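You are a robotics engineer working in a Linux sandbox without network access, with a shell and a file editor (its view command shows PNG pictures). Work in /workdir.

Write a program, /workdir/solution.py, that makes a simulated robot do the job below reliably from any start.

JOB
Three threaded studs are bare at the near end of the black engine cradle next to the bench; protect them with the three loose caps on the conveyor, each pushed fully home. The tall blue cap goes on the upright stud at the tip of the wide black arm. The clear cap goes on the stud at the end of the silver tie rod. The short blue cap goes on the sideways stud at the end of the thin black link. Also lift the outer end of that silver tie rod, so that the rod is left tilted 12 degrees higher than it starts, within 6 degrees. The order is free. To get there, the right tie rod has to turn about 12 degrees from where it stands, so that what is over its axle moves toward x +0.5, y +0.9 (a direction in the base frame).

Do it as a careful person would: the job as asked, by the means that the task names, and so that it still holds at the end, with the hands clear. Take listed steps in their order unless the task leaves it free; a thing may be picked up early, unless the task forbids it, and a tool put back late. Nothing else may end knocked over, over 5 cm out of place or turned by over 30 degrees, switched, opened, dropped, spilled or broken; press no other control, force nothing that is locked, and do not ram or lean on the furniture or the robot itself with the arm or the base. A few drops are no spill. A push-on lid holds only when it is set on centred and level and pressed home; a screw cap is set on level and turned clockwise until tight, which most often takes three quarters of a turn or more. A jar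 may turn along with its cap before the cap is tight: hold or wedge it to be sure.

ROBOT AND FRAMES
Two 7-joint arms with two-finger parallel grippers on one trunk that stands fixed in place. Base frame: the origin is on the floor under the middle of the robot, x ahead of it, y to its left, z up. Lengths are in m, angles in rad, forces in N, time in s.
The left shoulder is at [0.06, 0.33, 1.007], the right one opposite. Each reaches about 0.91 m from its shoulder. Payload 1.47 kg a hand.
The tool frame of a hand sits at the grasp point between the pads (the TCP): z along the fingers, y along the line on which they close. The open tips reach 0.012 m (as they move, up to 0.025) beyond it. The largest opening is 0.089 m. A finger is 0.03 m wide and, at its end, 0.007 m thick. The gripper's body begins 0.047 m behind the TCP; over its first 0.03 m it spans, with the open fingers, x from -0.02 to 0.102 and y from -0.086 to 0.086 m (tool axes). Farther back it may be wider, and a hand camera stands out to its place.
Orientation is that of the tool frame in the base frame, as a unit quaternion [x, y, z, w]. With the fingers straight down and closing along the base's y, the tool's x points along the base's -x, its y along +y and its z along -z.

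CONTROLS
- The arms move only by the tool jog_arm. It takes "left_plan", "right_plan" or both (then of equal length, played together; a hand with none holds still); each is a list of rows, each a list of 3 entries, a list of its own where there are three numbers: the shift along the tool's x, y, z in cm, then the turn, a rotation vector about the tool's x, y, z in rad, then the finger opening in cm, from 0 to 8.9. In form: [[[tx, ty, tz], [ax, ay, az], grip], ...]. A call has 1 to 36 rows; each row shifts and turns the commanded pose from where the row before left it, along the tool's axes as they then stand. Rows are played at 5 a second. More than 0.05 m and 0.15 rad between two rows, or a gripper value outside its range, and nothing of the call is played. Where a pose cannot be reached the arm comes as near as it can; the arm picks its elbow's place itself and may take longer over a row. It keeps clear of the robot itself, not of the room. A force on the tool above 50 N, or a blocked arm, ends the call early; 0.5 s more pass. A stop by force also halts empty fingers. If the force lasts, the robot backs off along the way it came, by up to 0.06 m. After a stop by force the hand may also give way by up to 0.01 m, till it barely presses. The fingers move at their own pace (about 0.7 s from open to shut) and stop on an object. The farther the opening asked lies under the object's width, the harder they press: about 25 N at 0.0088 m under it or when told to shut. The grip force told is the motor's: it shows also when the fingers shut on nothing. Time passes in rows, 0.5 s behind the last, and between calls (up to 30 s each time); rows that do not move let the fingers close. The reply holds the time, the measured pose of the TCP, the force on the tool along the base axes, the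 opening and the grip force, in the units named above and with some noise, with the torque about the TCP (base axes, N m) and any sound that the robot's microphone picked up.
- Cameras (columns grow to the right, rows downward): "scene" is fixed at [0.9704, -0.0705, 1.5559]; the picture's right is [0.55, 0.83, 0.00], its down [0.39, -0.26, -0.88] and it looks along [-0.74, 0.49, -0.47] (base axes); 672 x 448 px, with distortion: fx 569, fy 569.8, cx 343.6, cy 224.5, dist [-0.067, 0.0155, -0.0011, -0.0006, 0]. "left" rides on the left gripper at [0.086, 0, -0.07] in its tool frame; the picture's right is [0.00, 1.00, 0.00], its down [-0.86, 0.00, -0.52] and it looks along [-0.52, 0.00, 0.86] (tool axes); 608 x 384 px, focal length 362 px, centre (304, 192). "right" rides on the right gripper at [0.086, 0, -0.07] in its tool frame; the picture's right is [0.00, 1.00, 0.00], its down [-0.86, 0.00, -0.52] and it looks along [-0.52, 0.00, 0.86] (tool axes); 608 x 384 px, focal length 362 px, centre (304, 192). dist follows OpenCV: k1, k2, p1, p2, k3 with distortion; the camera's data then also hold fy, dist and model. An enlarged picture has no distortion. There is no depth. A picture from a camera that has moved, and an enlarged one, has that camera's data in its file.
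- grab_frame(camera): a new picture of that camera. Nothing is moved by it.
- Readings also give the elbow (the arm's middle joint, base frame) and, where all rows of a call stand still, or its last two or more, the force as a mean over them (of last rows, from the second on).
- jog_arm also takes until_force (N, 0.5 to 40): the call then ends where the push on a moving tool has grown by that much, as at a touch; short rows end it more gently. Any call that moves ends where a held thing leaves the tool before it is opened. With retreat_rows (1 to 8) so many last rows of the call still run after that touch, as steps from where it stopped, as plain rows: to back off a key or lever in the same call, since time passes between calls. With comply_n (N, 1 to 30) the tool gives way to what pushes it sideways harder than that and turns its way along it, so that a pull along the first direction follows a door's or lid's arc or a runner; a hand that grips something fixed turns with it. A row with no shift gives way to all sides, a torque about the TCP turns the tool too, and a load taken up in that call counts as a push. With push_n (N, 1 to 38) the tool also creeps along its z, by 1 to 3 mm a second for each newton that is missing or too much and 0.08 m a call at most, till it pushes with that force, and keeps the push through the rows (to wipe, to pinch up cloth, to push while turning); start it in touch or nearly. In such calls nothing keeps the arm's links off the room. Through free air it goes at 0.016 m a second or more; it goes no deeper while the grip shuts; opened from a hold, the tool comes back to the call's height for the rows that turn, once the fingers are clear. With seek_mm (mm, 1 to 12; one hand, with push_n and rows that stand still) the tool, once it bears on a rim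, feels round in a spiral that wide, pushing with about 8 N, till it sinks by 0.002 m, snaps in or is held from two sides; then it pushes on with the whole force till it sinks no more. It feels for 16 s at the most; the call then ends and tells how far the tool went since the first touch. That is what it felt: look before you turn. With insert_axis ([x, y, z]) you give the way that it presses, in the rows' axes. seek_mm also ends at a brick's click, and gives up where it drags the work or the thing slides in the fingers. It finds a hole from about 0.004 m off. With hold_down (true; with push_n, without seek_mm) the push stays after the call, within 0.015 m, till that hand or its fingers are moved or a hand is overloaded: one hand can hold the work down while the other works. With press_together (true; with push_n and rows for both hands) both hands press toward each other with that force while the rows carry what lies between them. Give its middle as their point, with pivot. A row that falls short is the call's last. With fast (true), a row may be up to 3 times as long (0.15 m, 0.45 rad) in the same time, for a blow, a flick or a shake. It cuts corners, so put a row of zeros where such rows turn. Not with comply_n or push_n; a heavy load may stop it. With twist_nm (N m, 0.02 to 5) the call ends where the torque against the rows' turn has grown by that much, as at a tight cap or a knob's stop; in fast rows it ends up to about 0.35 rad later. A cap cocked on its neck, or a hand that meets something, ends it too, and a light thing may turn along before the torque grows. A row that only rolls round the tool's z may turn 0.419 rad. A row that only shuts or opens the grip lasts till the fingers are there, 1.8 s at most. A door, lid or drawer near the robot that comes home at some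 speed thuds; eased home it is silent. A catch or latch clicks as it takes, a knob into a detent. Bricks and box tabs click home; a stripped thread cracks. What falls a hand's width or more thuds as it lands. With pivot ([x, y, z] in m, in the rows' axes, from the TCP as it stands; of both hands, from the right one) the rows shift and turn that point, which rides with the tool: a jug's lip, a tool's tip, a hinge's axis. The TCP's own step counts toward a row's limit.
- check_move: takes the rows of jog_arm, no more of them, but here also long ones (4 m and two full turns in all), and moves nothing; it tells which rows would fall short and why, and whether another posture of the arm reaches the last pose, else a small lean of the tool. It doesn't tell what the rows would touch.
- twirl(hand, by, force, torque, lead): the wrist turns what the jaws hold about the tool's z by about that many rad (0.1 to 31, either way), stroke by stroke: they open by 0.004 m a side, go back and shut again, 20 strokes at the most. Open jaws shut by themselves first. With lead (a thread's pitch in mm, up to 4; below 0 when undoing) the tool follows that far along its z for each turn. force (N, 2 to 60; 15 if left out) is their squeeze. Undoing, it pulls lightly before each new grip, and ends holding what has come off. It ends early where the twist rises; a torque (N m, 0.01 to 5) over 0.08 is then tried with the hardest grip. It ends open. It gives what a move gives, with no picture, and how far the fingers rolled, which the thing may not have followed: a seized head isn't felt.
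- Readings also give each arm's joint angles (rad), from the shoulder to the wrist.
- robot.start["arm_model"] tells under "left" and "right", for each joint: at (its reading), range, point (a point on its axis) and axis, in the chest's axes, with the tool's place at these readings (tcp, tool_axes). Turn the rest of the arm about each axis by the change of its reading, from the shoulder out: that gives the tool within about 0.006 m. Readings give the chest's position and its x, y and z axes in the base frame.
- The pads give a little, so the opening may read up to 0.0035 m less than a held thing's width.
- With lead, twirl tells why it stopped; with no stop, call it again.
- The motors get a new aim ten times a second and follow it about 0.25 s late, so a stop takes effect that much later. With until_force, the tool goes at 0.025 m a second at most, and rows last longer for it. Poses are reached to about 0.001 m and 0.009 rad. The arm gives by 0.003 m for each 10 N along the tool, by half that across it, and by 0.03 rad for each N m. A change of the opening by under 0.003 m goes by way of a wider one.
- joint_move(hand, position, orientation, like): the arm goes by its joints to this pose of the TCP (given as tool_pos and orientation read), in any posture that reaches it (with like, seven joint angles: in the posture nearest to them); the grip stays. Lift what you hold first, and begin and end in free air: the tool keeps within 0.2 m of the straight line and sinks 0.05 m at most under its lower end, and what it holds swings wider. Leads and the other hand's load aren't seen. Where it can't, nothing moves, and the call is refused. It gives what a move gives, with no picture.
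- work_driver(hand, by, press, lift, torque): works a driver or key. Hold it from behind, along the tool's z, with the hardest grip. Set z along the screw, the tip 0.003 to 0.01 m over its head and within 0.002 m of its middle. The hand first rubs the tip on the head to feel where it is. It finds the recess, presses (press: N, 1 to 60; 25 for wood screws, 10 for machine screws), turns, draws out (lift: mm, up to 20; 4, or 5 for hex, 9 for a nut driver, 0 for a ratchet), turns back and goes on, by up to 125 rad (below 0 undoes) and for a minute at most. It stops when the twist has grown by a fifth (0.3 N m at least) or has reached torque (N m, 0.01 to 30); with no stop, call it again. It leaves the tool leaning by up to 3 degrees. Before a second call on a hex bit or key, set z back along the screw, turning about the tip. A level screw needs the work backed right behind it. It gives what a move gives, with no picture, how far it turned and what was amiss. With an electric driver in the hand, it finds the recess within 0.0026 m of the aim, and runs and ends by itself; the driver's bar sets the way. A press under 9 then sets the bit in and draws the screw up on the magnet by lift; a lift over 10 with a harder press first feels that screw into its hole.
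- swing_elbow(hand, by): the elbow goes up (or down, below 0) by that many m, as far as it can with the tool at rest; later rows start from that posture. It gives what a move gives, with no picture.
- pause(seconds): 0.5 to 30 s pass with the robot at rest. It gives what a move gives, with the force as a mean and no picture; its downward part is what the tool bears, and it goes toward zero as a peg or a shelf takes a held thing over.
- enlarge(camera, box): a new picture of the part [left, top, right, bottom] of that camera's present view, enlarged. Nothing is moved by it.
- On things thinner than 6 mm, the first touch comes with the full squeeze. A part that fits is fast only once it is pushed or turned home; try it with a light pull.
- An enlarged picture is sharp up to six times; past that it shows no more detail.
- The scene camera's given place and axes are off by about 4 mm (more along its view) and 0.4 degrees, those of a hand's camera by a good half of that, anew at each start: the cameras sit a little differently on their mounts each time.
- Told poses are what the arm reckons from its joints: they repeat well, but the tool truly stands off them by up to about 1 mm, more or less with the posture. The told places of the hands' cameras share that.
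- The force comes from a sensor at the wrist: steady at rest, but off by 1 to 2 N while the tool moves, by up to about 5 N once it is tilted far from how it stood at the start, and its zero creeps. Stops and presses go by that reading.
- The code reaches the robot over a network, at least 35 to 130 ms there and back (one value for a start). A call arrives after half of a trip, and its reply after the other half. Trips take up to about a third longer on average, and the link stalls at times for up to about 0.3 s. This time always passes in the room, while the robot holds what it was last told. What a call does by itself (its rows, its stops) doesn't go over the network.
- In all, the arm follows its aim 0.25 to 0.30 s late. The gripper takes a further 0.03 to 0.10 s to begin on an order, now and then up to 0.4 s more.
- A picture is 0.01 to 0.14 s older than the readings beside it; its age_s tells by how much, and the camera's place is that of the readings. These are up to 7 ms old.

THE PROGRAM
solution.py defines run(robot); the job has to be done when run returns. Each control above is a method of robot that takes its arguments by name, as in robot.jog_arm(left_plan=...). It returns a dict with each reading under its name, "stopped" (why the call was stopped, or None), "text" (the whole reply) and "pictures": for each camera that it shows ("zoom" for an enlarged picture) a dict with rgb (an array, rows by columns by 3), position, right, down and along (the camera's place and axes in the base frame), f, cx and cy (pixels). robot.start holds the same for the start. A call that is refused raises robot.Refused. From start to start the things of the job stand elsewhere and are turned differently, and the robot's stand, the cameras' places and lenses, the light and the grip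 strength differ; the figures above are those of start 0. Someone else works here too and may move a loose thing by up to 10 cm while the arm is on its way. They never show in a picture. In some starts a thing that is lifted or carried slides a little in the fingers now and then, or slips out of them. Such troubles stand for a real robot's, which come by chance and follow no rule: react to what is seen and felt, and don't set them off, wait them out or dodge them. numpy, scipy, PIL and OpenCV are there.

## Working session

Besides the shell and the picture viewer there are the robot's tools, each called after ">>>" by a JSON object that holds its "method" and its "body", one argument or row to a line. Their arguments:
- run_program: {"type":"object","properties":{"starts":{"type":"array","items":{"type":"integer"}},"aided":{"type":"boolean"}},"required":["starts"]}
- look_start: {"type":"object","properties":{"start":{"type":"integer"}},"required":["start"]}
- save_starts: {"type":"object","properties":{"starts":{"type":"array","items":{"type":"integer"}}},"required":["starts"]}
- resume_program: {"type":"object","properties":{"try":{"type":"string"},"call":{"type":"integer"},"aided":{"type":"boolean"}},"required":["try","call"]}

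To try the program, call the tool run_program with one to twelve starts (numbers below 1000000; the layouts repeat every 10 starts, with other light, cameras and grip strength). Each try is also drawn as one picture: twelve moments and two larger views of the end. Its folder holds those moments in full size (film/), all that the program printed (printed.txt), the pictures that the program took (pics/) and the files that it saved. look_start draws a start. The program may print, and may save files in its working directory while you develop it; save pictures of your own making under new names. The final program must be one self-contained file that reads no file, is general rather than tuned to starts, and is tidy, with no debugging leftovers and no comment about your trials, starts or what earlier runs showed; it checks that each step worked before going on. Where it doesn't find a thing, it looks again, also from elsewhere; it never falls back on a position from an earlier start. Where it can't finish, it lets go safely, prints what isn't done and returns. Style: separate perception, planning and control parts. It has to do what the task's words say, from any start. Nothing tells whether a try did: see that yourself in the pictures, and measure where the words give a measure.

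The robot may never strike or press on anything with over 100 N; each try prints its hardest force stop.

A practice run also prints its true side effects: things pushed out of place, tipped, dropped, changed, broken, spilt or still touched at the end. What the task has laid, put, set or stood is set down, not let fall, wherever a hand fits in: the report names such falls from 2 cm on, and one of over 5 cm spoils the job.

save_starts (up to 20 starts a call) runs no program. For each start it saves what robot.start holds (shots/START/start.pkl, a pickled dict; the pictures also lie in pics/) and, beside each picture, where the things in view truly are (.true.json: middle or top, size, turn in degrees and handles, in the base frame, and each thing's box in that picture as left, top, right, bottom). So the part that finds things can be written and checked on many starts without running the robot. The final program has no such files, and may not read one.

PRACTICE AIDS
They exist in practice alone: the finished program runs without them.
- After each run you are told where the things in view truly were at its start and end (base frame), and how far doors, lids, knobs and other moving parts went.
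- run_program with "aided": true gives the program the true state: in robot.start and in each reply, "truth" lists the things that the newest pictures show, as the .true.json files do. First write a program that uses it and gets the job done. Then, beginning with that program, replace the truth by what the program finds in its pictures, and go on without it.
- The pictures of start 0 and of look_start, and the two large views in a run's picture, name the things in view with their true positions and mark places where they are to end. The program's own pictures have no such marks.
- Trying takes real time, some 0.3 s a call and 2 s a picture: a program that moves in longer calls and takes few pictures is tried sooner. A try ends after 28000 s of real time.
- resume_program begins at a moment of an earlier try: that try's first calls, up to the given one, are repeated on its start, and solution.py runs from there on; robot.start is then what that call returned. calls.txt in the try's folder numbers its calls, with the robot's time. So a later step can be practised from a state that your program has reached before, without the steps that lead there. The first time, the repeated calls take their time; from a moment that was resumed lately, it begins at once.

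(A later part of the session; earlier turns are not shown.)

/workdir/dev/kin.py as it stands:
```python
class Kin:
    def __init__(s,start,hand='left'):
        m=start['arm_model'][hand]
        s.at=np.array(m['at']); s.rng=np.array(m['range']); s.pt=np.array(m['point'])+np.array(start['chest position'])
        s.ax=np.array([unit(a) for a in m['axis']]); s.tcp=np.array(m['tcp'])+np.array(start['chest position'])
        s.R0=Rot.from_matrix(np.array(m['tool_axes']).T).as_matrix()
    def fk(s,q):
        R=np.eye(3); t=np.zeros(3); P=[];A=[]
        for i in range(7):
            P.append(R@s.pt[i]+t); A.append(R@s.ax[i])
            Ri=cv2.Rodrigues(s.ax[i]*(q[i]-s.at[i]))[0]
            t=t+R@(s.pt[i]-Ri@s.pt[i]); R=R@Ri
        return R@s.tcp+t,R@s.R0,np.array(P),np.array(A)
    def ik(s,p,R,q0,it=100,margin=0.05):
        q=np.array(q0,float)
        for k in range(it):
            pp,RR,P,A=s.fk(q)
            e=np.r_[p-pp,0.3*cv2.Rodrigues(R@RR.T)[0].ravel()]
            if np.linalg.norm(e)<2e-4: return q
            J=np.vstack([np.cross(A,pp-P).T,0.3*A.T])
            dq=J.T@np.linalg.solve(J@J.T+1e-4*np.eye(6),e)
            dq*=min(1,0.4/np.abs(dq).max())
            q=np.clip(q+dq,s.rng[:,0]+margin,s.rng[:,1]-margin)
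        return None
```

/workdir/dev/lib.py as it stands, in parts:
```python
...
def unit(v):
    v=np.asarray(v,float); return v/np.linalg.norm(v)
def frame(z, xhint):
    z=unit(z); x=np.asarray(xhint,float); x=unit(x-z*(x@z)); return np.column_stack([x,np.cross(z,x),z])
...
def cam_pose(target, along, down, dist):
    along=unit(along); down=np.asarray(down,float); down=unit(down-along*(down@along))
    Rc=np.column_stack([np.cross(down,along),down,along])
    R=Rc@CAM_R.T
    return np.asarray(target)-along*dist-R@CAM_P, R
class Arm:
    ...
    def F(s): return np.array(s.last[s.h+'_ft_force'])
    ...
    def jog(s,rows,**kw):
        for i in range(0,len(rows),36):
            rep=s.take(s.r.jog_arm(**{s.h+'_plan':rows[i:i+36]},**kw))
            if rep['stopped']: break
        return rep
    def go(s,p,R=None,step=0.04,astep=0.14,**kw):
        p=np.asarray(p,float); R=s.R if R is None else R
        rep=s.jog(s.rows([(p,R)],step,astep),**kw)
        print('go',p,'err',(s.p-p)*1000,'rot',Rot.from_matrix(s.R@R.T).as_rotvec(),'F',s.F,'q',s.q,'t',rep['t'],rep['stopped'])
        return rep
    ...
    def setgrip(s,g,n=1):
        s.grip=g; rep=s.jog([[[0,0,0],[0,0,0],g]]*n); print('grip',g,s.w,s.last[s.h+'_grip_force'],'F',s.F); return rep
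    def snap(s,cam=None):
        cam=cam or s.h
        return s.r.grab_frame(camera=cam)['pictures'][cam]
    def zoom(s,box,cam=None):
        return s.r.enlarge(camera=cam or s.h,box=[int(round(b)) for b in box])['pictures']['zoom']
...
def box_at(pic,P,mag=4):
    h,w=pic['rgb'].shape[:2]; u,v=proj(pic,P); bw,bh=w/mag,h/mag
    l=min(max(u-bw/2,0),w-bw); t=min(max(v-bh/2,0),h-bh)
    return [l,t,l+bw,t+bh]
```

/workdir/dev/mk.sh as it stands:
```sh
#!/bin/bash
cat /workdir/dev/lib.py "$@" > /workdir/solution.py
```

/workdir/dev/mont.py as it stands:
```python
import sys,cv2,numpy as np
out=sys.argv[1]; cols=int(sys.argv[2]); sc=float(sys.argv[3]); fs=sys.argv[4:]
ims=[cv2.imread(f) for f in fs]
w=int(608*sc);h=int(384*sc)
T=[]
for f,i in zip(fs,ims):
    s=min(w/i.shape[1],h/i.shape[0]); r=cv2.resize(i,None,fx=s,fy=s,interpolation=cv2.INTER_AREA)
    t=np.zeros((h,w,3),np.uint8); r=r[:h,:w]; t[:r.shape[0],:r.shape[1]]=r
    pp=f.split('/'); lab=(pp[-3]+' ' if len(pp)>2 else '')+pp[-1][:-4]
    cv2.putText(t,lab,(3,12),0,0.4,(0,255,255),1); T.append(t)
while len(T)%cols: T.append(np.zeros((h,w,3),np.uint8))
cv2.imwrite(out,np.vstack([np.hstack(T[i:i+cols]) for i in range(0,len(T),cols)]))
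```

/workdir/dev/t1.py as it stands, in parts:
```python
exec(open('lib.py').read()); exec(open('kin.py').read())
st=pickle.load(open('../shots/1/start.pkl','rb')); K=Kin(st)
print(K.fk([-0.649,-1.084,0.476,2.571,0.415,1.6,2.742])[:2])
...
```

>>> {"method": "run_program", "body": {
  "starts": [1],
  "aided": true
}}

```text
start 1: the program ran to its end; ended at 31 s after 31 calls; force stops 0; side effects: none; picture: runs/004_start1/film.png
truly, at the start (base frame, m): right ball joint stud middle [0.575, 0.533, 1.043], turned to -0.0 degrees (shut -180.0, open 180.0); right tie rod stud middle [0.411, 0.598, 0.954], turned to 0.0 degrees (shut -180.0, open 180.0); right link stud middle [0.278, 0.683, 0.989], turned to 0.0 degrees (shut -180.0, open 180.0); right tie rod middle [0.443, 0.674, 0.98], turned to -0.1 degrees (shut 0.0, open 20.0); right stabiliser link middle [0.398, 0.704, 1.046], turned to -0.0 degrees (shut 0.0, open 70.0); right control arm middle [0.564, 0.725, 1.018], turned to -0.1 degrees (shut 0.0, open 14.0)
truly, at the end (base frame, m): right ball joint stud middle [0.575, 0.533, 1.043], turned to -0.0 degrees (shut -180.0, open 180.0); right tie rod stud middle [0.411, 0.598, 0.954], turned to 0.0 degrees (shut -180.0, open 180.0); right link stud middle [0.278, 0.683, 0.989], turned to 0.0 degrees (shut -180.0, open 180.0); right tie rod middle [0.443, 0.674, 0.98], turned to -0.1 degrees (shut 0.0, open 20.0); right stabiliser link middle [0.398, 0.704, 1.046], turned to -0.0 degrees (shut 0.0, open 70.0); right control arm middle [0.564, 0.725, 1.018], turned to -0.1 degrees (shut 0.0, open 14.0)
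truly, parts that move: right ball joint stud turns from -180 (shut) to 180 (open) degrees: -0 at the start, -0 to -0 on the way, -0 at the end; right tie rod stud turns from -180 (shut) to 180 (open) degrees: 0 at the start, 0 to 0 on the way, 0 at the end; right link stud turns from -180 (shut) to 180 (open) degrees: 0 at the start, 0 to 0 on the way, 0 at the end; right tie rod turns from 0 (shut) to 20 (open) degrees: -0.1 at the start, -0.1 to -0.1 on the way, -0.1 at the end; right stabiliser link turns from 0 (shut) to 70 (open) degrees: -0 at the start, -0 to -0 on the way, -0 at the end; right control arm turns from 0 (shut) to 14 (open) degrees: -0.1 at the start, -0.1 to -0.1 on the way, -0.1 at the end
[-1.8 -0.1  0.4] rot [ 0.    -0.002 -0.004] F [ 0.4 -0.3  0.1] q [ 0.012 -0.305 -0.009  1.674 -0.002  1.772  0.   ] t 11.1 None
[0.5436 0.4441 1.1366] [[-0.2637 -0.943   0.203 ]
 [-0.7473  0.3328  0.5752]
 [-0.6099  0.     -0.7925]]
jm [0.5436 0.4441 1.22  ] err [-0.1363  0.1638  0.4   ] rot [-0.0038  0.0028 -0.0023] q [-0.113 -0.101  0.148  1.606 -0.609  1.442 -1.857] t 14.0 None
go [0.5436 0.4441 1.1366] err [-0.0363  0.4638  0.086 ] rot [ 0.0053 -0.0047  0.0017] F [-0.5  0.4  0.5] q [-0.115 -0.148  0.134  1.885 -0.644  1.239 -1.723] t 15.2 None
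go [0.5436 0.4441 1.22  ] err [ 0.6637 -0.4362 -1.4   ] rot [-0.0038  0.0028 -0.0023] F [-0.4  0.8  0.4] q [-0.105 -0.099  0.143  1.607 -0.609  1.44  -1.852] t 16.6 None
[0.405  0.5225 1.1088] [[ 0.     -1.      0.    ]
 [-0.9951  0.      0.0989]
 [-0.0989  0.     -0.9951]]
jm [0.405  0.5225 1.22  ] err [ 0.1    -0.1008 -0.2   ] rot [ 0.0014 -0.0016  0.0028] q [-0.435 -0.199 -0.012  1.529 -0.094  1.766 -2.033] t 18.1 None
go [0.405  0.5225 1.1088] err [-0.3     0.0992  0.6524] rot [ 0.      0.0059 -0.0054] F [-0.5 -0.1  0.2] q [-0.489 -0.309  0.028  1.958 -0.082  1.452 -2.03 ] t 19.4 None
go [0.405  0.5225 1.22  ] err [-1.     -0.0008 -0.4   ] rot [ 0.0028 -0.003   0.0027] F [0.  0.2 0.1] q [-0.473 -0.204  0.017  1.534 -0.087  1.765 -2.042] t 20.7 None
[0.405  0.6172 1.1456] [[ 0.      1.      0.    ]
 [ 0.992   0.      0.1259]
 [ 0.1259  0.     -0.992 ]]
jm [0.405  0.6172 1.22  ] err [-0.3     0.5847 -0.6   ] rot [-0.0031  0.0015 -0.0013] q [-0.667 -0.04   0.028  1.372 -0.101  1.737  0.909] t 24.8 None
go [0.405  0.6172 1.1456] err [-0.1    -0.1153 -0.0976] rot [ 0.0026 -0.0013 -0.0015] F [0.  0.1 0.6] q [-0.66  -0.141  0.019  1.705 -0.099  1.497  0.93 ] t 26.0 None
go [0.405  0.6172 1.22  ] err [ 0.5    -0.5153 -0.5   ] rot [-0.0002  0.001   0.0071] F [ 0.3 -0.3  0. ] q [-0.651 -0.042  0.016  1.372 -0.103  1.737  0.922] t 27.1 None
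[0.278  0.6327 1.1346] [[ 0.      1.      0.    ]
 [ 0.8554  0.      0.5179]
 [ 0.5179  0.     -0.8554]]
jm [0.278  0.6327 1.22  ] err [ 0.1    -0.3908 -0.2   ] rot [-0.0003  0.      0.    ] q [-0.848 -0.597  0.089  2.021 -0.344  1.335  0.824] t 28.7 None
go [0.278  0.6327 1.1346] err [0.4    0.3092 0.6223] rot [-0.0003 -0.0008  0.0027] F [0.3 0.2 0.8] q [-0.84  -0.667  0.08   2.309 -0.37   1.131  0.901] t 29.9 None
go [0.278  0.6327 1.22  ] err [ 0.      0.3092 -0.9   ] rot [-0.0003  0.      0.    ] F [-0.2  0.5  0.3] q [-0.84  -0.595  0.082  2.023 -0.347  1.337  0.827] t 31.2 None
```

```bash
cd /workdir/runs/004_start1/pics; grep "name" ../printed.txt; ls *.png | tr '\n' ' '; python3 /workdir/dev/mont.py /workdir/pics/a.png 2 1 $(ls *_left.png | sed -n 3p) $(ls *zoom.png)
```

```text
[{'name': 'tie rod cap', 'centre': [0.327, 0.32, 0.811], 'size': [0.043, 0.043, 0.072], 'yaw': -90.0, 'tilt': 0, 'foot_top_z': [0.775, 0.847]}, {'name': 'ball joint cap', 'centre': [0.327, 0.22, 0.814], 'size': [0.041, 0.041, 0.078], 'yaw': -90.0, 'tilt': 0, 'foot_top_z': [0.775, 0.853]}, {'name': 'short link cap', 'centre': [0.327, 0.42, 0.799], 'size': [0.039, 0.039, 0.048], 'yaw': -90.0, 'tilt': 0, 'foot_top_z': [0.775, 0.823]}]
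000_left.png 000_right.png 000_scene.png 005_left.png 006_zoom.png 008_left.png 009_zoom.png 010_zoom.png 016_left.png 017_zoom.png 022_left.png 023_zoom.png 028_left.png 029_zoom.png 034_left.png 035_zoom.png 
```

View /workdir/pics/a.png

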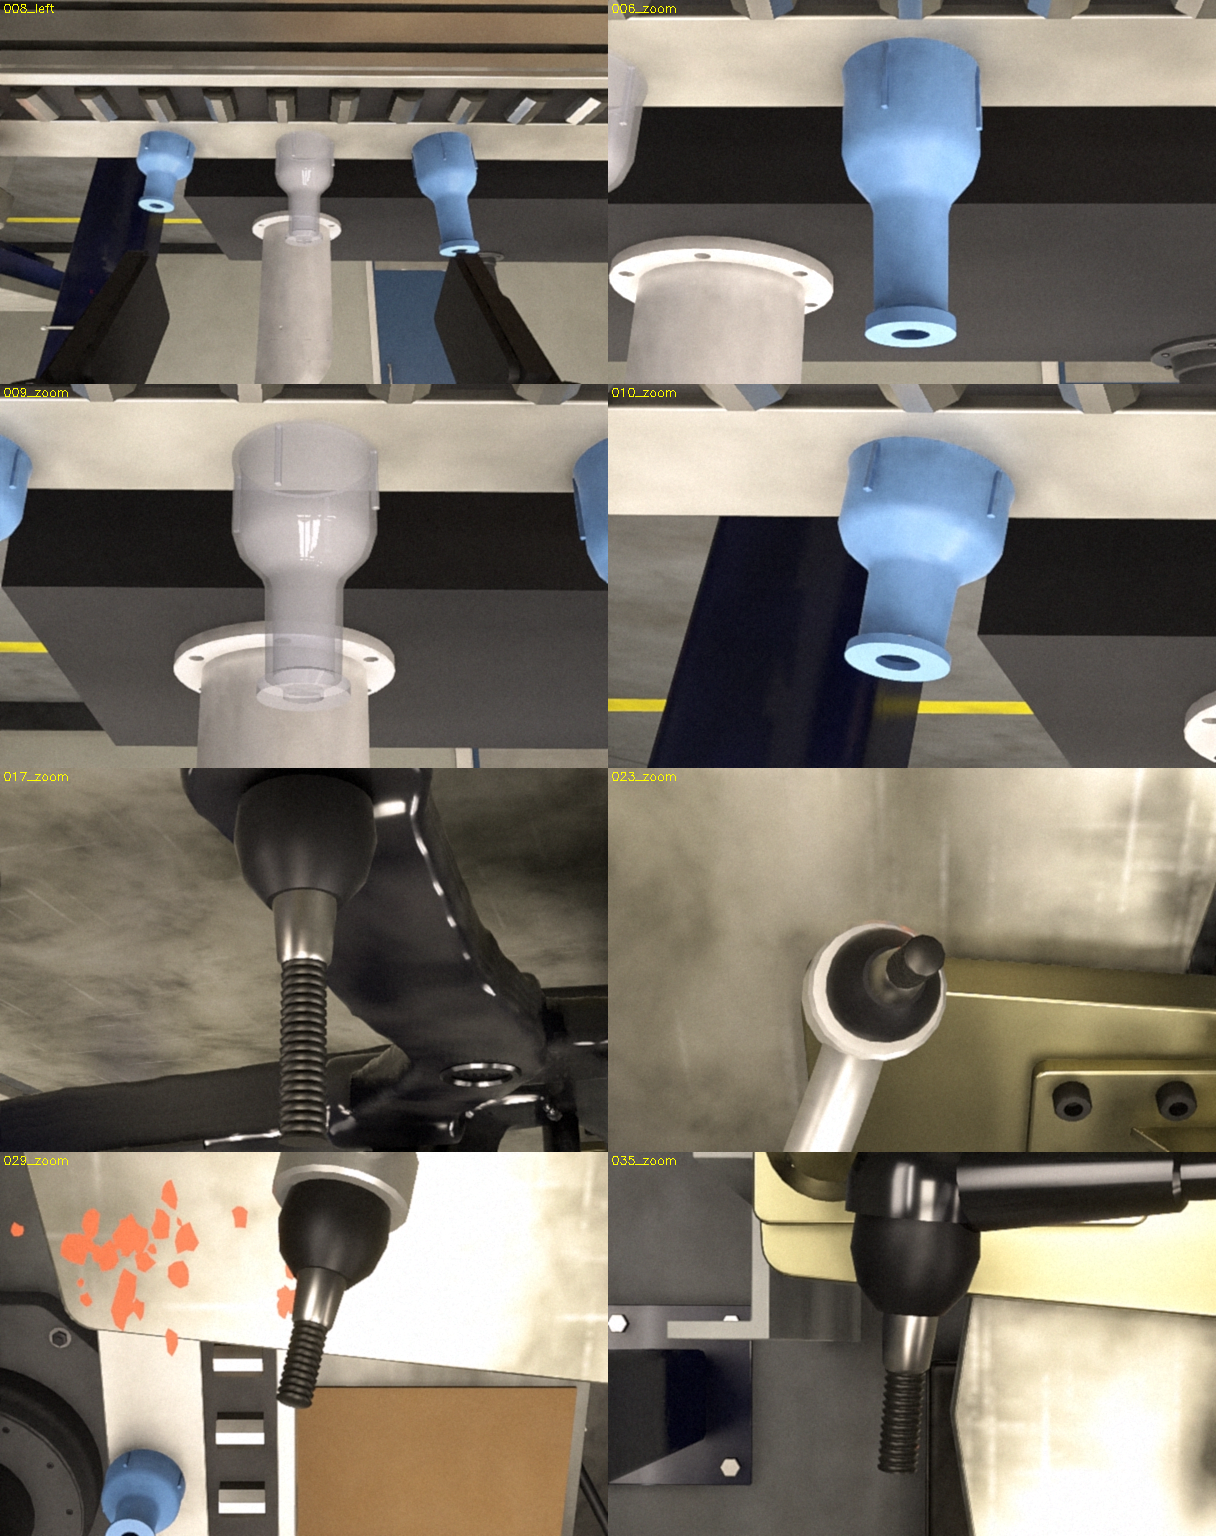

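```bash
cd /workdir/dev; cat >> kin.py <<'EOF'
def nat(K,p,R):
    b=-np.arctan2(p[1]-0.33,p[0]-0.06)
    best=None
    for j7 in (-2,-1,0,1,2):
        q=K.ik(p,R,[b,-0.3,0,1.8,0,1.7,j7])
        if q is not None and (best is None or abs(q[6]-j7)<best[0]): best=(abs(q[6]-j7),q)
    return best[1]
def caps(rep):
    return [(t['name'],t['centre'],t.get('tilt'),t.get('size')) for t in rep.get('truth',[]) if 'cap' in t['name']]
def snd(rep):
    return [l for l in rep['text'].split('\n') if not l.startswith(('left','right','chest','t:'))]
EOF
cat > e3.py <<'EOF'
def run(robot):
    a=Arm(robot); K=Kin(robot.start)
    def jm(p,R):
        p=np.array(p,float); a.jm(p,R,nat(K,p,R))
    X=frame([0,0,-1],[1,0,0])
    jm([0.42,0.33,1.25],frame([0,0,-1],[0,1,0]))
    jm([0.36,0.25,1.05],X)
    a.grip=5
    a.go([0.327,0.22,0.90],X); a.snap()
    a.go([0.327,0.22,0.843],X,step=0.02);a.go([0.327,0.22,0.843],X); a.snap()
    a.setgrip(0.0); a.setgrip(0.0,3); pic=a.snap()
    a.go([0.327,0.22,0.90],X,step=0.02); a.snap()
    a.go([0.36,0.3,1.21],X)
    a.go([0.575,0.533,1.21],X)
    rep=a.go([0.575,0.533,1.18],X); a.snap()
    rep=a.go([0.575,0.533,1.14],X,step=0.005,until_force=5); a.snap(); print(caps(rep))
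    for k in range(30):
        rep=a.jog([[[0,0,0.25],[0,0,0],0],[[0,0,0],[0,0,0],0],[[0,0,0],[0,0,0],0]])
        print(a.p,a.F,rep['left_wrist_torque'],a.w,rep['left_grip_force'],caps(rep),snd(rep))
        if k%6==5: a.snap()
        if a.F[2]>25: break
    a.snap()
    a.jog([[[0,0,-0.5],[0,0,0],0]])
    a.setgrip(5)
    rep=a.go([0.575,0.533,1.15],X); a.snap(); print(caps(a.setgrip(0)))
    rep=a.go([0.575,0.533,1.09],X,step=0.005,until_force=5); print(caps(rep))
    for k in range(30):
        rep=a.jog([[[0,0,0.2],[0,0,0],0],[[0,0,0],[0,0,0],0],[[0,0,0],[0,0,0],0]])
        print(a.p,a.F,rep['left_wrist_torque'],a.w,caps(rep),snd(rep))
        if a.F[2]>35: break
    a.go([0.575,0.533,1.2],X); a.setgrip(8.9)
    P=[0.575,0.533,1.06]
    p,R=cam_pose(P,[0.3,0.85,-0.35],[0,0,1],0.25)
    jm([p[0],p[1],1.22],R); rep=a.go(p,R); pic=a.snap(); a.zoom(box_at(pic,P,2.5)); print(caps(a.setgrip(8.9)))
EOF
./mk.sh kin.py e3.py
```

```text
(no output)
```

>>> {"method": "run_program", "body": {
  "starts": [1],
  "aided": true
}}

```text
start 1: the program ran to its end; ended at 85 s after 77 calls; force stops 0; side effects: none; picture: runs/005_start1/film.png
truly, at the start (base frame, m): right ball joint stud middle [0.575, 0.533, 1.043], turned to -0.0 degrees (shut -180.0, open 180.0); right tie rod stud middle [0.411, 0.598, 0.954], turned to 0.0 degrees (shut -180.0, open 180.0); right link stud middle [0.278, 0.683, 0.989], turned to 0.0 degrees (shut -180.0, open 180.0); right tie rod middle [0.443, 0.674, 0.98], turned to -0.1 degrees (shut 0.0, open 20.0); right stabiliser link middle [0.398, 0.704, 1.046], turned to -0.0 degrees (shut 0.0, open 70.0); right control arm middle [0.564, 0.725, 1.018], turned to -0.1 degrees (shut 0.0, open 14.0)
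truly, at the end (base frame, m): right tie rod stud middle [0.412, 0.6, 0.95], turned to 0.0 degrees (shut -180.0, open 180.0); right link stud middle [0.278, 0.683, 0.989], turned to 0.0 degrees (shut -180.0, open 180.0); right tie rod middle [0.444, 0.675, 0.977], turned to -1.2 degrees (shut 0.0, open 20.0); ball joint cap middle [0.575, 0.533, 1.066], turned -90.0 degrees; right stabiliser link middle [0.398, 0.704, 1.046], turned to -0.0 degrees (shut 0.0, open 70.0); right control arm middle [0.564, 0.725, 1.018], turned to -0.1 degrees (shut 0.0, open 14.0); short link cap middle [0.327, 0.42, 0.799], turned -90.0 degrees; tie rod cap middle [0.327, 0.32, 0.811], turned -90.0 degrees
truly, parts that move: right ball joint stud turns from -180 (shut) to 180 (open) degrees: -0 at the start, -0 to -0 on the way, -0 at the end; right tie rod stud turns from -180 (shut) to 180 (open) degrees: 0 at the start, 0 to 0 on the way, 0 at the end; right link stud turns from -180 (shut) to 180 (open) degrees: 0 at the start, 0 to 0 on the way, 0 at the end; right tie rod turns from 0 (shut) to 20 (open) degrees: -0.1 at the start, -1.2 to -0.1 on the way, -1.2 at the end; right stabiliser link turns from 0 (shut) to 70 (open) degrees: -0 at the start, -0 to -0 on the way, -0 at the end; right control arm turns from 0 (shut) to 14 (open) degrees: -0.1 at the start, -0.1 to -0.1 on the way, -0.1 at the end
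 0.533, 1.066], 0, [0.041, 0.041, 0.078]), ('short link cap', [0.327, 0.42, 0.799], 0, [0.039, 0.039, 0.048])] []
[0.5756 0.5337 1.1294] [-1.2 -0.4 18.8] [0.0, 0.03, 0.01] 0.0 [('ball joint cap', [0.575, 0.533, 1.066], 0, [0.041, 0.041, 0.078]), ('short link cap', [0.327, 0.42, 0.799], 0, [0.039, 0.039, 0.048])] []
[0.5756 0.5337 1.1294] [-1.1 -0.4 21.4] [-0.02, 0.09, 0.01] 0.0 [('ball joint cap', [0.575, 0.533, 1.066], 0, [0.041, 0.041, 0.078]), ('short link cap', [0.327, 0.42, 0.799], 0, [0.039, 0.039, 0.048])] []
[0.5756 0.5336 1.1294] [-1.3 -0.6 24.2] [-0.01, 0.12, 0.01] 0.0 [('ball joint cap', [0.575, 0.533, 1.066], 0, [0.041, 0.041, 0.078]), ('short link cap', [0.327, 0.42, 0.799], 0, [0.039, 0.039, 0.048])] []
[0.5755 0.5335 1.1293] [-0.4  0.8 26.6] [0.01, 0.14, 0.0] 0.0 [('ball joint cap', [0.575, 0.533, 1.066], 0, [0.041, 0.041, 0.078]), ('short link cap', [0.327, 0.42, 0.799], 0, [0.039, 0.039, 0.048])] []
[0.5756 0.5336 1.1293] [-1.1 -0.5 27.9] [0.01, 0.14, 0.01] 0.0 [('ball joint cap', [0.575, 0.533, 1.066], 0, [0.041, 0.041, 0.078]), ('short link cap', [0.327, 0.42, 0.799], 0, [0.039, 0.039, 0.048])] []
[0.5756 0.5336 1.1293] [-1.4 -0.4 31.5] [-0.04, 0.18, 0.0] 0.0 [('ball joint cap', [0.575, 0.533, 1.066], 0, [0.041, 0.041, 0.078]), ('short link cap', [0.327, 0.42, 0.799], 0, [0.039, 0.039, 0.048])] []
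[0.5756 0.5335 1.1293] [-1.6 -0.6 33.3] [-0.01, 0.15, 0.0] 0.0 [('ball joint cap', [0.575, 0.533, 1.066], 0, [0.041, 0.041, 0.078]), ('short link cap', [0.327, 0.42, 0.799], 0, [0.039, 0.039, 0.048])] []
[0.5755 0.5335 1.1293] [-1.2 -0.5 36.6] [-0.02, 0.25, 0.0] 0.0 [('ball joint cap', [0.575, 0.533, 1.066], 0, [0.041, 0.041, 0.078]), ('short link cap', [0.327, 0.42, 0.799], 0, [0.039, 0.039, 0.048])] []
go [0.575 0.533 1.2  ] err [  2.5   1.5 -28.3] rot [-0.01   0.028  0.   ] F [-0.1  0.   0.3] q [-0.209  0.52  -0.342  0.738  0.175  1.932 -0.452] t 78.6 None
grip 8.9 0.0889 0.0 F [0.  0.1 0.2]
jm [0.5343 0.4178 1.22  ] err [ 0.1713 -0.2647  0.2   ] rot [-0.0002 -0.0001  0.0001] q [-0.031 -0.122  0.134  1.623 -0.621  1.485 -1.799] t 83.2 None
go [0.5343 0.4178 1.1475] err [-0.4287  0.2353 -0.1729] rot [ 0.0028 -0.0011  0.0013] F [0.1 0.7 0.7] q [-0.152 -0.175  0.225  1.873 -0.618  1.299 -1.709] t 84.2 None
grip 8.9 0.0889 0.1 F [-0.2  0.8  0.9]
[('ball joint cap', [0.575, 0.533, 1.066], 0, [0.041, 0.041, 0.078]), ('short link cap', [0.327, 0.42, 0.799], 0, [0.039, 0.039, 0.048]), ('tie rod cap', [0.327, 0.32, 0.811], 0, [0.043, 0.043, 0.072])]
```

```bash
cd /workdir/runs/005_start1; sed -e "s/, ('short link cap[^)]*)//; s/, ('tie rod cap[^)]*)//; s/, \[0.041, 0.041, 0.078\]//; s/'ball joint cap', //" printed.txt | cut -c1-190 | head -48; ls pics/*.png | tr '\n' ' '; cd pics;  python3 /workdir/dev/mont.py /workdir/pics/a.png 3 0.75 $(ls *_left.png *zoom.png | tail -n +2)
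```

```text
jm [0.42 0.33 1.25] err [-0.2  0.  -0.2] rot [ 0.0014 -0.0014  0.    ] q [ 0.031 -0.213 -0.024  1.428 -0.007  1.925  1.576] t 2.1 None
jm [0.36 0.25 1.05] err [ 0.2 -0.1 -0.1] rot [0.002 0.    0.002] q [ 0.213 -0.579  0.037  2.327  0.017  1.395  0.243] t 4.4 None
go [0.327 0.22  0.9  ] err [-0.6 -0.4  0.1] rot [0.002 0.002 0.002] F [ 0.2 -0.2  0.2] q [ 0.262 -0.564  0.131  2.751  0.084  0.955  0.326] t 6.0 None
go [0.327 0.22  0.843] err [ 0.5  0.1 -0.5] rot [-0.008 -0.002 -0.008] F [0.1 0.4 0.4] q [ 0.262 -0.424  0.138  2.843  0.094  0.716  0.309] t 7.2 None
go [0.327 0.22  0.843] err [-0.4  0.6  0.6] rot [ 0.002 -0.006  0.002] F [ 0.2 -0.1  0.3] q [ 0.258 -0.431  0.148  2.845  0.087  0.723  0.328] t 8.1 None
grip 0.0 0.0217 27.7 F [0. 0. 0.]
grip 0.0 0.0217 28.2 F [ 0.1  0.  -0.1]
go [0.327 0.22  0.9  ] err [-0.9  0.2 -0.4] rot [ 0.002 -0.004  0.002] F [ 0.2 -0.1 -0.2] q [ 0.26  -0.567  0.134  2.756  0.084  0.949  0.325] t 11.8 None
go [0.36 0.3  1.21] err [ 0.5  0.2 -0.1] rot [0.    0.002 0.002] F [0.4 0.  0.1] q [ 0.166 -0.464 -0.044  1.77  -0.019  1.836  0.124] t 14.3 None
go [0.575 0.533 1.21 ] err [-7.1 -7.3 -0.7] rot [ 0.    -0.002  0.   ] F [ 0.1 -0.2 -0.5] q [-0.297  0.674 -0.33   0.328  0.244  2.15  -0.421] t 16.8 None
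go [0.575 0.533 1.18 ] err [-0.1  0.  -0.4] rot [0.    0.    0.002] F [-0.2  0.   0.3] q [-0.178  0.469 -0.367  0.805  0.171  1.89  -0.452] t 18.0 None
go [0.575 0.533 1.14 ] err [-0.1 -0.9 -0.4] rot [0. 0. 0.] F [-0.1  0.1  0.3] q [-0.117  0.356 -0.367  1.103  0.127  1.703 -0.447] t 20.3 None
[([0.575, 0.532, 1.11], 0)]
[0.5746 0.5322 1.1372] [0.1 0.1 0.3] [-0.01, 0.02, 0.0] 0.0217 28.3 [([0.575, 0.532, 1.108], 0)] []
[0.5746 0.5325 1.1352] [ 0.1 -0.2  0.2] [0.04, 0.02, 0.0] 0.0217 27.5 [([0.575, 0.532, 1.105], 0)] []
[0.5745 0.5325 1.1326] [ 0.2 -0.2  0.3] [0.02, 0.02, 0.0] 0.0217 27.8 [([0.575, 0.533, 1.103], 0)] []
[0.5748 0.5325 1.1303] [ 0.2 -0.3  0.3] [0.05, 0.03, 0.01] 0.0217 27.8 [([0.575, 0.533, 1.101], 0)] []
[0.5747 0.5327 1.1274] [ 0.2 -0.1  0.3] [0.02, 0.02, 0.0] 0.0217 28.2 [([0.575, 0.533, 1.098], 0)] []
[0.5746 0.5325 1.1252] [0. 0. 0.] [0.0, -0.01, 0.0] 0.0217 27.8 [([0.575, 0.533, 1.096], 0)] []
[0.5747 0.5327 1.1223] [0.1 0.1 0.2] [-0.01, 0.01, 0.0] 0.0217 28.3 [([0.575, 0.533, 1.093], 0)] []
[0.5746 0.5327 1.1202] [0.3 0.  0.3] [0.0, 0.03, 0.0] 0.0217 28.1 [([0.575, 0.533, 1.091], 0)] []
[0.5746 0.5327 1.117 ] [-0.2 -0.3  0.4] [0.05, -0.03, 0.0] 0.0217 27.8 [([0.575, 0.533, 1.087], 0)] []
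[0.5746 0.5328 1.1149] [ 0.1 -0.1  0.1] [0.01, 0.01, 0.0] 0.0217 28.0 [([0.575, 0.533, 1.085], 0)] []
[0.5747 0.533  1.1125] [-0.1 -0.1  0. ] [0.01, -0.01, 0.0] 0.0217 27.5 [([0.575, 0.533, 1.083], 0)] []
[0.5749 0.533  1.11  ] [0.1 0.1 0.2] [-0.01, 0.01, 0.01] 0.0217 27.9 [([0.575, 0.533, 1.08], 0)] []
[0.5744 0.5322 1.1076] [0.2 0.  0.1] [0.01, 0.03, 0.0] 0.0217 27.9 [([0.575, 0.532, 1.078], 0)] []
[0.5742 0.5323 1.105 ] [0.1 0.  0.6] [-0.01, 0.01, 0.01] 0.0217 28.5 [([0.575, 0.532, 1.075], 0)] []
[0.5744 0.5323 1.1021] [ 0.1 -0.1  0.4] [0.02, 0.01, 0.0] 0.0217 27.8 [([0.575, 0.532, 1.072], 0)] []
[0.5745 0.5324 1.1001] [0.  0.1 0.3] [-0.01, -0.01, 0.01] 0.0217 27.9 [([0.575, 0.532, 1.07], 0)] []
[0.5745 0.5323 1.0979] [-0.1  0.2 -0.1] [-0.02, -0.02, 0.0] 0.0217 27.8 [([0.575, 0.533, 1.068], 0)] []
[0.5745 0.5328 1.0961] [-0.4  0.1  2.7] [0.02, 0.0, 0.0] 0.0217 27.5 [([0.575, 0.533, 1.066], 0)] ['heard: snap']
[0.5745 0.5328 1.0961] [-0.5 -0.1  6.1] [-0.05, 0.08, 0.0] 0.0217 27.8 [([0.575, 0.533, 1.066], 0)] []
[0.5744 0.5328 1.0961] [-1.2 -0.6  8.7] [-0.03, 0.1, 0.01] 0.0217 28.5 [([0.575, 0.533, 1.066], 0)] []
[0.5744 0.5328 1.0961] [-2.6 -1.1 12.5] [-0.04, 0.07, 0.03] 0.0217 28.0 [([0.575, 0.533, 1.066], 0)] []
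[0.5743 0.5328 1.096 ] [-3.1 -1.5 15. ] [-0.04, 0.08, 0.03] 0.0217 27.8 [([0.575, 0.533, 1.066], 0)] []
[0.5745 0.5327 1.0944] [-2.7 -1.3 16.2] [-0.02, 0.02, 0.0] 0.0217 27.4 [([0.575, 0.533, 1.066], 0)] []
[0.5745 0.5327 1.0943] [-3.1 -1.5 19.1] [-0.05, 0.11, 0.0] 0.0217 28.1 [([0.575, 0.533, 1.066], 0)] []
[0.5744 0.5327 1.0941] [-4.3 -2.1 22.4] [-0.04, 0.08, 0.0] 0.0217 28.0 [([0.575, 0.533, 1.066], 0)] []
[0.5745 0.5325 1.0937] [-5.  -2.4 24.9] [-0.06, 0.09, 0.01] 0.0217 27.5 [([0.575, 0.533, 1.066], 0)] []
[0.5745 0.5325 1.0935] [-5.7 -2.6 27.1] [-0.09, 0.1, 0.01] 0.0217 28.4 [([0.575, 0.533, 1.066], 0)] []
grip 5 0.05 0.0 F [0. 0. 0.]
go [0.575 0.533 1.15 ] err [  1.5   0.5 -16.8] rot [-0.008  0.018  0.   ] F [0.2 0.1 0.2] q [-0.133  0.382 -0.358  1.079  0.133  1.723 -0.449] t 57.4 None
grip 0 0.0 23.0 F [-0.1 -0.3  0.2]
[([0.575, 0.533, 1.066], 0)]
go [0.575 0.533 1.09 ] err [ 1.   0.7 39.7] rot [-0.01  0.02  0.  ] F [-0.2 -0.5  1. ] q [-0.131  0.377 -0.356  1.096  0.131  1.71  -0.449] t 59.7 stopped in row 3 (left hand): the force on 
[([0.575, 0.533, 1.066], 0)]
[0.5759 0.5336 1.1296] [-0.3 -0.4  2.9] [0.04, -0.02, 0.01] 0.0 [([0.575, 0.533, 1.066], 0)] []
[0.5759 0.5337 1.1296] [-0.6 -0.6  5.2] [0.04, -0.01, -0.01] 0.0 [([0.575, 0.533, 1.066], 0)] []
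pics/000_left.png pics/000_right.png pics/000_scene.png pics/005_left.png pics/008_left.png pics/011_left.png pics/014_left.png pics/019_left.png pics/021_left.png pics/029_left.png pics/038_left.png pics/046_left.png pics/054_left.png pics/059_left.png pics/063_left.png pics/089_left.png pics/090_zoom.png 
```

View /workdir/pics/a.png

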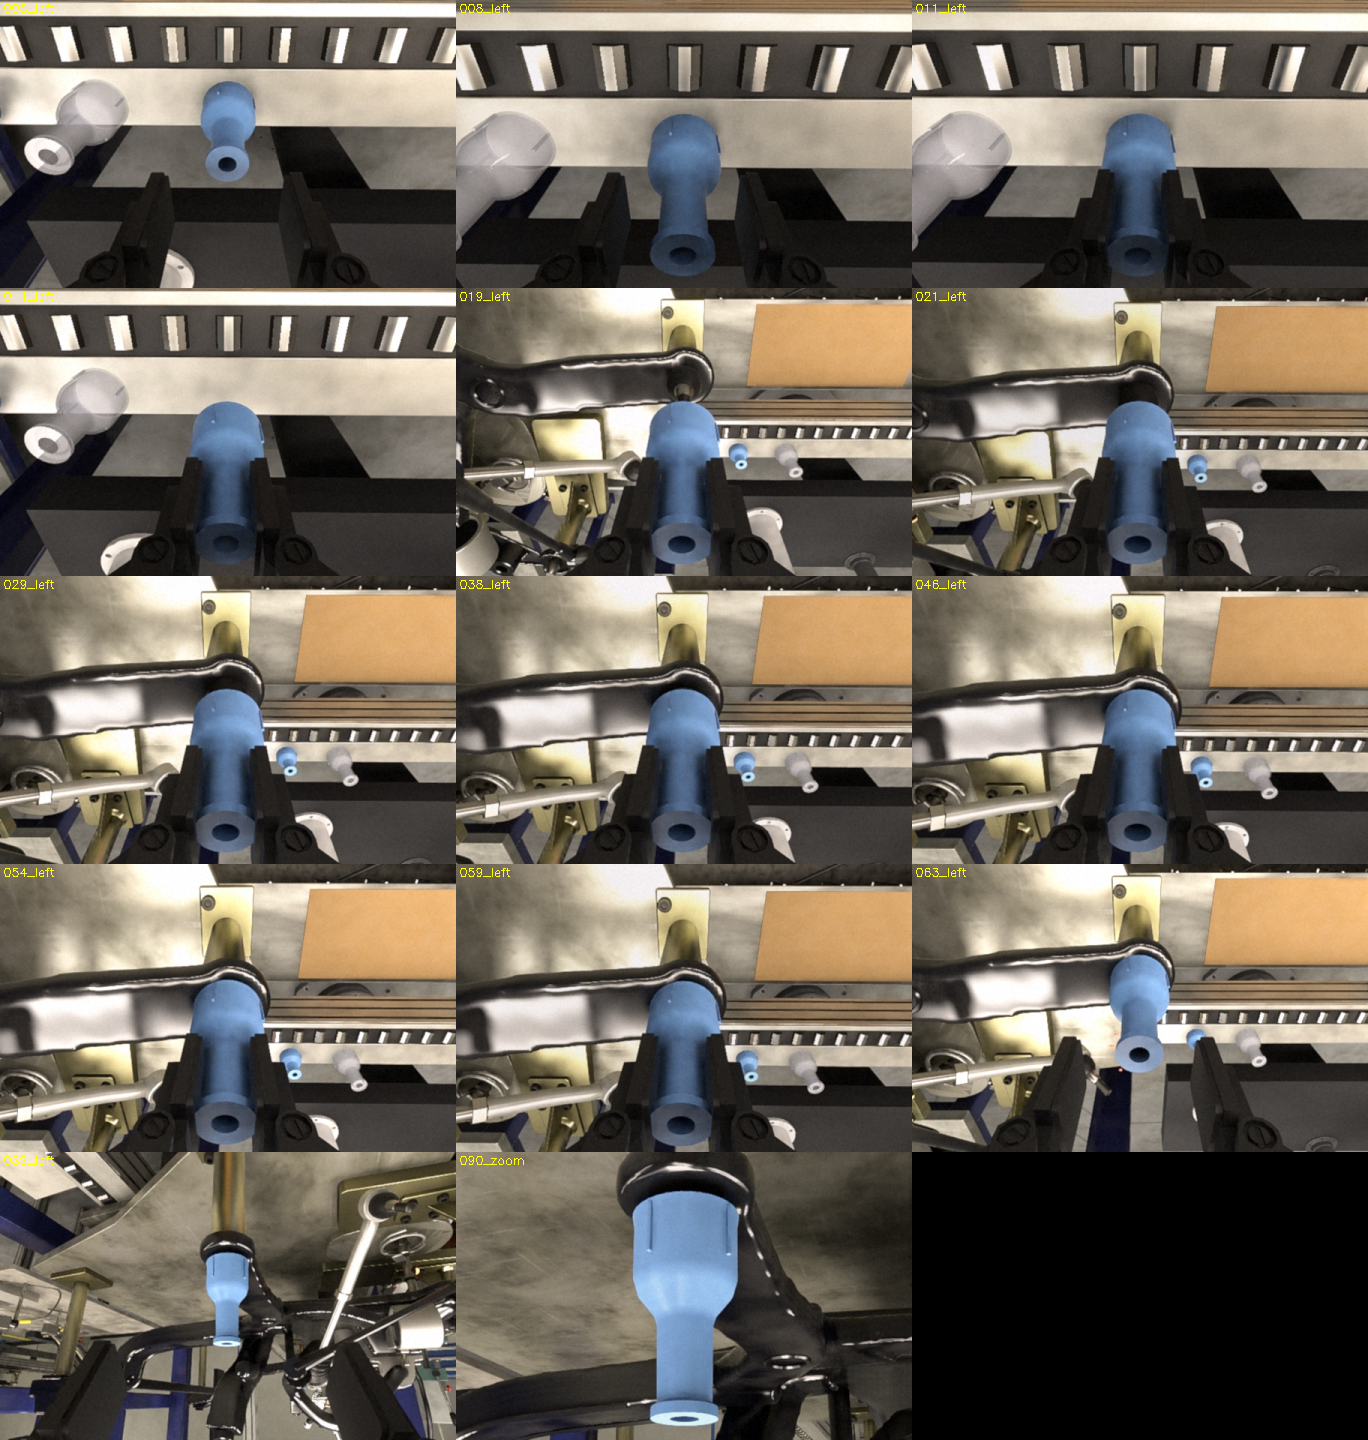

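```bash
cd /workdir/dev; cat >> kin.py <<'EOF'
LOG=open('log.txt','w')
_print=print
def print(*a):
    _print(*a,file=LOG); LOG.flush()
def th(rep,name):
    for t in rep.get('truth',[]):
        if t['name']==name: return t
def rod(rep):
    t=th(rep,'right tie rod'); return None if t is None else t['now']
def settle(a,p,R,**kw):
    rep=a.go(p,R,**kw)
    for k in range(2):
        if np.linalg.norm(a.p-p)>0.0009 and not rep['stopped']: rep=a.go(p,R)
    return rep
def tilted(c,side,th_):
    """tool frame for cap direction c (top->mouth), camera toward `side`, c = sin x + cos z"""
    F=frame(c,side)
    return F@Rot.from_rotvec([0,-th_,0]).as_matrix()
EOF
cat > e4.py <<'EOF'
def run(robot):
    a=Arm(robot); K=Kin(robot.start)
    def jm(p,R):
        p=np.array(p,float); a.jm(p,R,nat(K,p,R))
    X=frame([0,0,-1],[1,0,0])
    jm([0.42,0.33,1.25],frame([0,0,-1],[0,1,0]))
    jm([0.36,0.3,1.05],X)
    for name,top,piv,ax,side,tilt,zoff,H in (
        ('tie rod cap',[0.327,0.32,0.847],[0.414,0.607,0.945],[-0.21,-0.7,0.69],[0,1,1],0,-0.005,0.072),
        ('short link cap',[0.327,0.42,0.823],[0.279,0.696,0.991],[-0.08,-0.98,-0.16],[0,0,1],0.7,0.013,0.048)):
        top=np.array(top); piv=np.array(piv); ax=unit(ax); off=np.array([0,0,zoff])
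        R=tilted([0,0,-1],[1,0,0] if tilt==0 else [-1,0,0],tilt)
        if tilt: R=tilted([0,0,-1],[0,-1,0],-tilt)@np.eye(3); R=tilted([0,0,-1],[0,1,0],tilt)
        if tilt: R=tilted([0,0,-1],[1,0,0],tilt)
        print(R)
        p=top-R@off
        a.grip=5
        jm(p+[0,0,0.16],R)
        a.go(p+[0,0,0.05],R); a.snap()
        settle(a,p,R,step=0.02); a.snap()
        a.setgrip(0.0); a.snap()
        rep=a.go(p+[0,0,0.06],R,step=0.02); a.snap(); print(caps(rep))
        a.go([0.36,0.40,1.08],R)
        R=tilted(-ax,side,tilt)
        home=piv+ax*H-R@off
        jm(home+ax*0.10+[0,0,0.04],R)
        rep=settle(a,home+ax*0.08,R); a.snap(); a.snap('scene'); print(caps(rep),rod(rep))
        rep=settle(a,home+ax*0.03,R,step=0.005,until_force=5); a.snap()
        d=list(map(float,R.T@-ax*0.25))
        for k in range(30):
            rep=a.jog([[d,[0,0,0],0],[[0,0,0],[0,0,0],0]])
            print(round((a.p-home)@ax*1000,1),a.F,a.w,th(rep,name) and (th(rep,name)['centre'],th(rep,name)['tilt']),snd(rep),rod(rep),rep['t'])
            if a.F@ax>12: break
        a.snap()
        a.jog([[[-3*x for x in d],[0,0,0],0]])
        a.setgrip(5)
        rep=a.go(a.p-R[:,2]*0.06,R); pic=a.snap(); a.zoom(box_at(pic,piv+ax*0.03,2)); print(caps(a.setgrip(5)),rod(rep))
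        a.go([0.36,0.45,1.15],R)
    for k in range(4):
        rep=robot.pause(seconds=10); print(rep['t'],rod(rep))
EOF
python3 - <<'EOF'
s=open('/workdir/dev/e4.py').read()
s=s.replace("""        if tilt: R=tilted([0,0,-1],[0,-1,0],-tilt)@np.eye(3); R=tilted([0,0,-1],[0,1,0],tilt)
        if tilt: R=tilted([0,0,-1],[1,0,0],tilt)
""","").replace("[1,0,0] if tilt==0 else [-1,0,0]","[1,0,0] if tilt==0 else [0,-1,0]")
open('/workdir/dev/e4.py','w').write(s)
import os; os.chdir('/workdir/dev')
exec(open('lib.py').read()); exec(open('kin.py').read()); print=_print
st=pickle.load(open('../shots/1/start.pkl','rb')); K=Kin(st)
for side in ([1,0,0],[0,-1,0],[0,1,0],[-1,0,0],[1,-1,0]):
    R=tilted([0,0,-1],side,0.7); 
    try: print(side,R[:,0],R[:,2],nat(K,np.array([0.327,0.42,0.83]),R))
    except Exception as e: print(side,'none')
R=tilted(unit([0.08,0.98,0.16]),[0,0,1],0.7); print(R[:,0],R[:,2],nat(K,np.array([0.27,0.56,0.98]),R))
EOF
```

```text
[1, 0, 0] [ 0.7648  0.     -0.6442] [-0.6442  0.     -0.7648] [-0.2639  0.1744  0.0516  2.2926 -0.1468  1.3664 -0.1282]
[0, -1, 0] [ 0.     -0.7648 -0.6442] [ 0.      0.6442 -0.7648] [-0.3256 -0.3199  0.4549  2.8759 -0.8082  0.8201 -0.8235]
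[0, 1, 0] [ 0.      0.7648 -0.6442] [ 0.     -0.6442 -0.7648] [-0.5234 -0.0196 -0.1831  2.5604  0.5596  1.1633  0.4889]
[-1, 0, 0] [-0.7648  0.     -0.6442] [ 0.6442  0.     -0.7648] [ 0.6817  1.0495 -1.5297  3.1069 -1.1097 -1.6081 -2.5317]
[1, -1, 0] [ 0.5408 -0.5408 -0.6442] [-0.4555  0.4555 -0.7648] [-0.1429  0.0224  0.1682  2.5062 -0.4985  1.2074 -0.4353]
[0.0417 0.5113 0.8584] [ 0.0698  0.8555 -0.513 ] [-0.6374 -1.038   0.2994  3.0624 -0.9646  0.7693  1.693 ]
```

```bash
cd /workdir/dev; python3 - <<'EOF'
exec(open('lib.py').read()); exec(open('kin.py').read()); print=_print
st=pickle.load(open('../shots/1/start.pkl','rb')); K=Kin(st)
def N(p,R):
    try: return np.round(nat(K,np.array(p),R),2)
    except Exception as e: return None
ax=unit([-0.08,-0.98,-0.16])
for t in (-0.7,-0.87,-1.05):
  for side in ([0,1,0],[-1,1,0],[-1,0,0]):
    R=tilted([0,0,-1],side,t); print(t,side,R[:,0],R[:,2],N([0.327,0.42,0.83],R),N([0.327,0.32,0.83],R))
  for dy in (0,-0.05):
    R=tilted(-ax,[0,0,-1],t)
    print('   place',dy,R[:,0],R[:,2],[N(np.array([0.279,0.696+dy,0.991])+ax*d-R[:,2]*0.013,R) for d in (0.12,0.05)])
EOF
sed -i "s/\[0,0,1\],0.7,0.013,0.048/[0,0,-1],-0.87,0.013,0.048/; s/else \[0,-1,0\]/else [-1,1,0]/" e4.py; ./mk.sh kin.py e4.py
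```

```text
-0.7 [0, 1, 0] [0.     0.7648 0.6442] [ 0.      0.6442 -0.7648] [-0.36 -0.33  0.49  2.88 -0.79  0.81  2.31] [ 0.04 -0.19  0.46  2.74 -0.63  1.03  2.5 ]
-0.7 [-1, 1, 0] [-0.5408  0.5408  0.6442] [-0.4555  0.4555 -0.7648] [-0.35  0.02  0.37  2.51 -0.5   1.21  2.71] [-0.03  0.08  0.32  2.43 -0.34  1.3   2.87]
-0.7 [-1, 0, 0] [-0.7648  0.      0.6442] [-0.6442  0.     -0.7648] None None
   place 0 [-0.0417 -0.5113 -0.8584] [ 0.0698  0.8555 -0.513 ] [array([-0.88, -1.12,  0.5 ,  3.1 , -0.72,  0.58, -1.63]), array([-0.98, -0.78,  0.21,  2.92, -1.32,  0.48, -1.35])]
   place -0.05 [-0.0417 -0.5113 -0.8584] [ 0.0698  0.8555 -0.513 ] [array([-0.37, -1.09,  0.35,  3.07, -0.83,  1.01, -1.4 ]), array([-0.99, -1.05,  0.48,  3.05, -0.78,  0.5 , -1.64])]
-0.87 [0, 1, 0] [0.     0.6448 0.7643] [ 0.      0.7643 -0.6448] [-0.39 -0.21  0.64  2.83 -0.92  0.97  2.53] [ 0.03 -0.03  0.55  2.66 -0.74  1.2   2.68]
-0.87 [-1, 1, 0] [-0.456   0.456   0.7643] [-0.5405  0.5405 -0.6448] [-0.33  0.18  0.43  2.4  -0.58  1.38  2.82] [-0.    0.23  0.35  2.31 -0.4   1.46  2.94]
-0.87 [-1, 0, 0] [-0.6448  0.      0.7643] [-0.7643  0.     -0.6448] [-1.    0.48  0.86  2.14 -0.38  1.61 -3.  ] None
   place 0 [-0.053  -0.6487 -0.7592] [ 0.0618  0.7567 -0.6508] [array([-0.84, -1.05,  0.35,  3.02, -0.6 ,  0.65, -1.83]), array([-1.13, -0.8 ,  0.32,  2.9 , -0.75,  0.4 , -1.87])]
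   place -0.05 [-0.053  -0.6487 -0.7592] [ 0.0618  0.7567 -0.6508] [array([-0.61, -1.16,  0.42,  3.03, -0.5 ,  0.89, -1.75]), array([-0.91, -0.97,  0.33,  2.97, -0.64,  0.6 , -1.85])]
-1.05 [0, 1, 0] [0.     0.4976 0.8674] [ 0.      0.8674 -0.4976] [-0.42 -0.01  0.78  2.75 -1.04  1.22  2.75] [ 0.04  0.16  0.62  2.56 -0.83  1.41  2.84]
-1.05 [-1, 1, 0] [-0.3518  0.3518  0.8674] [-0.6134  0.6134 -0.4976] [-0.3   0.34  0.45  2.29 -0.64  1.57  2.92] [-0.57  0.66  1.01  2.14 -0.65  1.83 -3.  ]
-1.05 [-1, 0, 0] [-0.4976  0.      0.8674] [-0.8674  0.     -0.4976] [-0.79  0.59  0.66  1.99 -0.36  1.77 -3.  ] [-0.32  0.49  0.36  2.04 -0.08  1.7  -3.  ]
   place 0 [-0.0632 -0.7737 -0.6304] [ 0.0513  0.6283 -0.7762] [array([-0.81, -0.96,  0.23,  2.92, -0.47,  0.74, -2.  ]), array([-1.  , -0.72,  0.17,  2.8 , -0.55,  0.56, -2.09])]
   place -0.05 [-0.0632 -0.7737 -0.6304] [ 0.0513  0.6283 -0.7762] [array([-0.63, -1.09,  0.29,  2.95, -0.41,  0.93, -1.91]), array([-0.86, -0.88,  0.2 ,  2.87, -0.49,  0.71, -2.03])]
```

```bash
cd /workdir/dev; sed -i "s/else \[-1,1,0\]/else [0,1,0]/" e4.py; ./mk.sh kin.py e4.py
```

```text
(no output)
```

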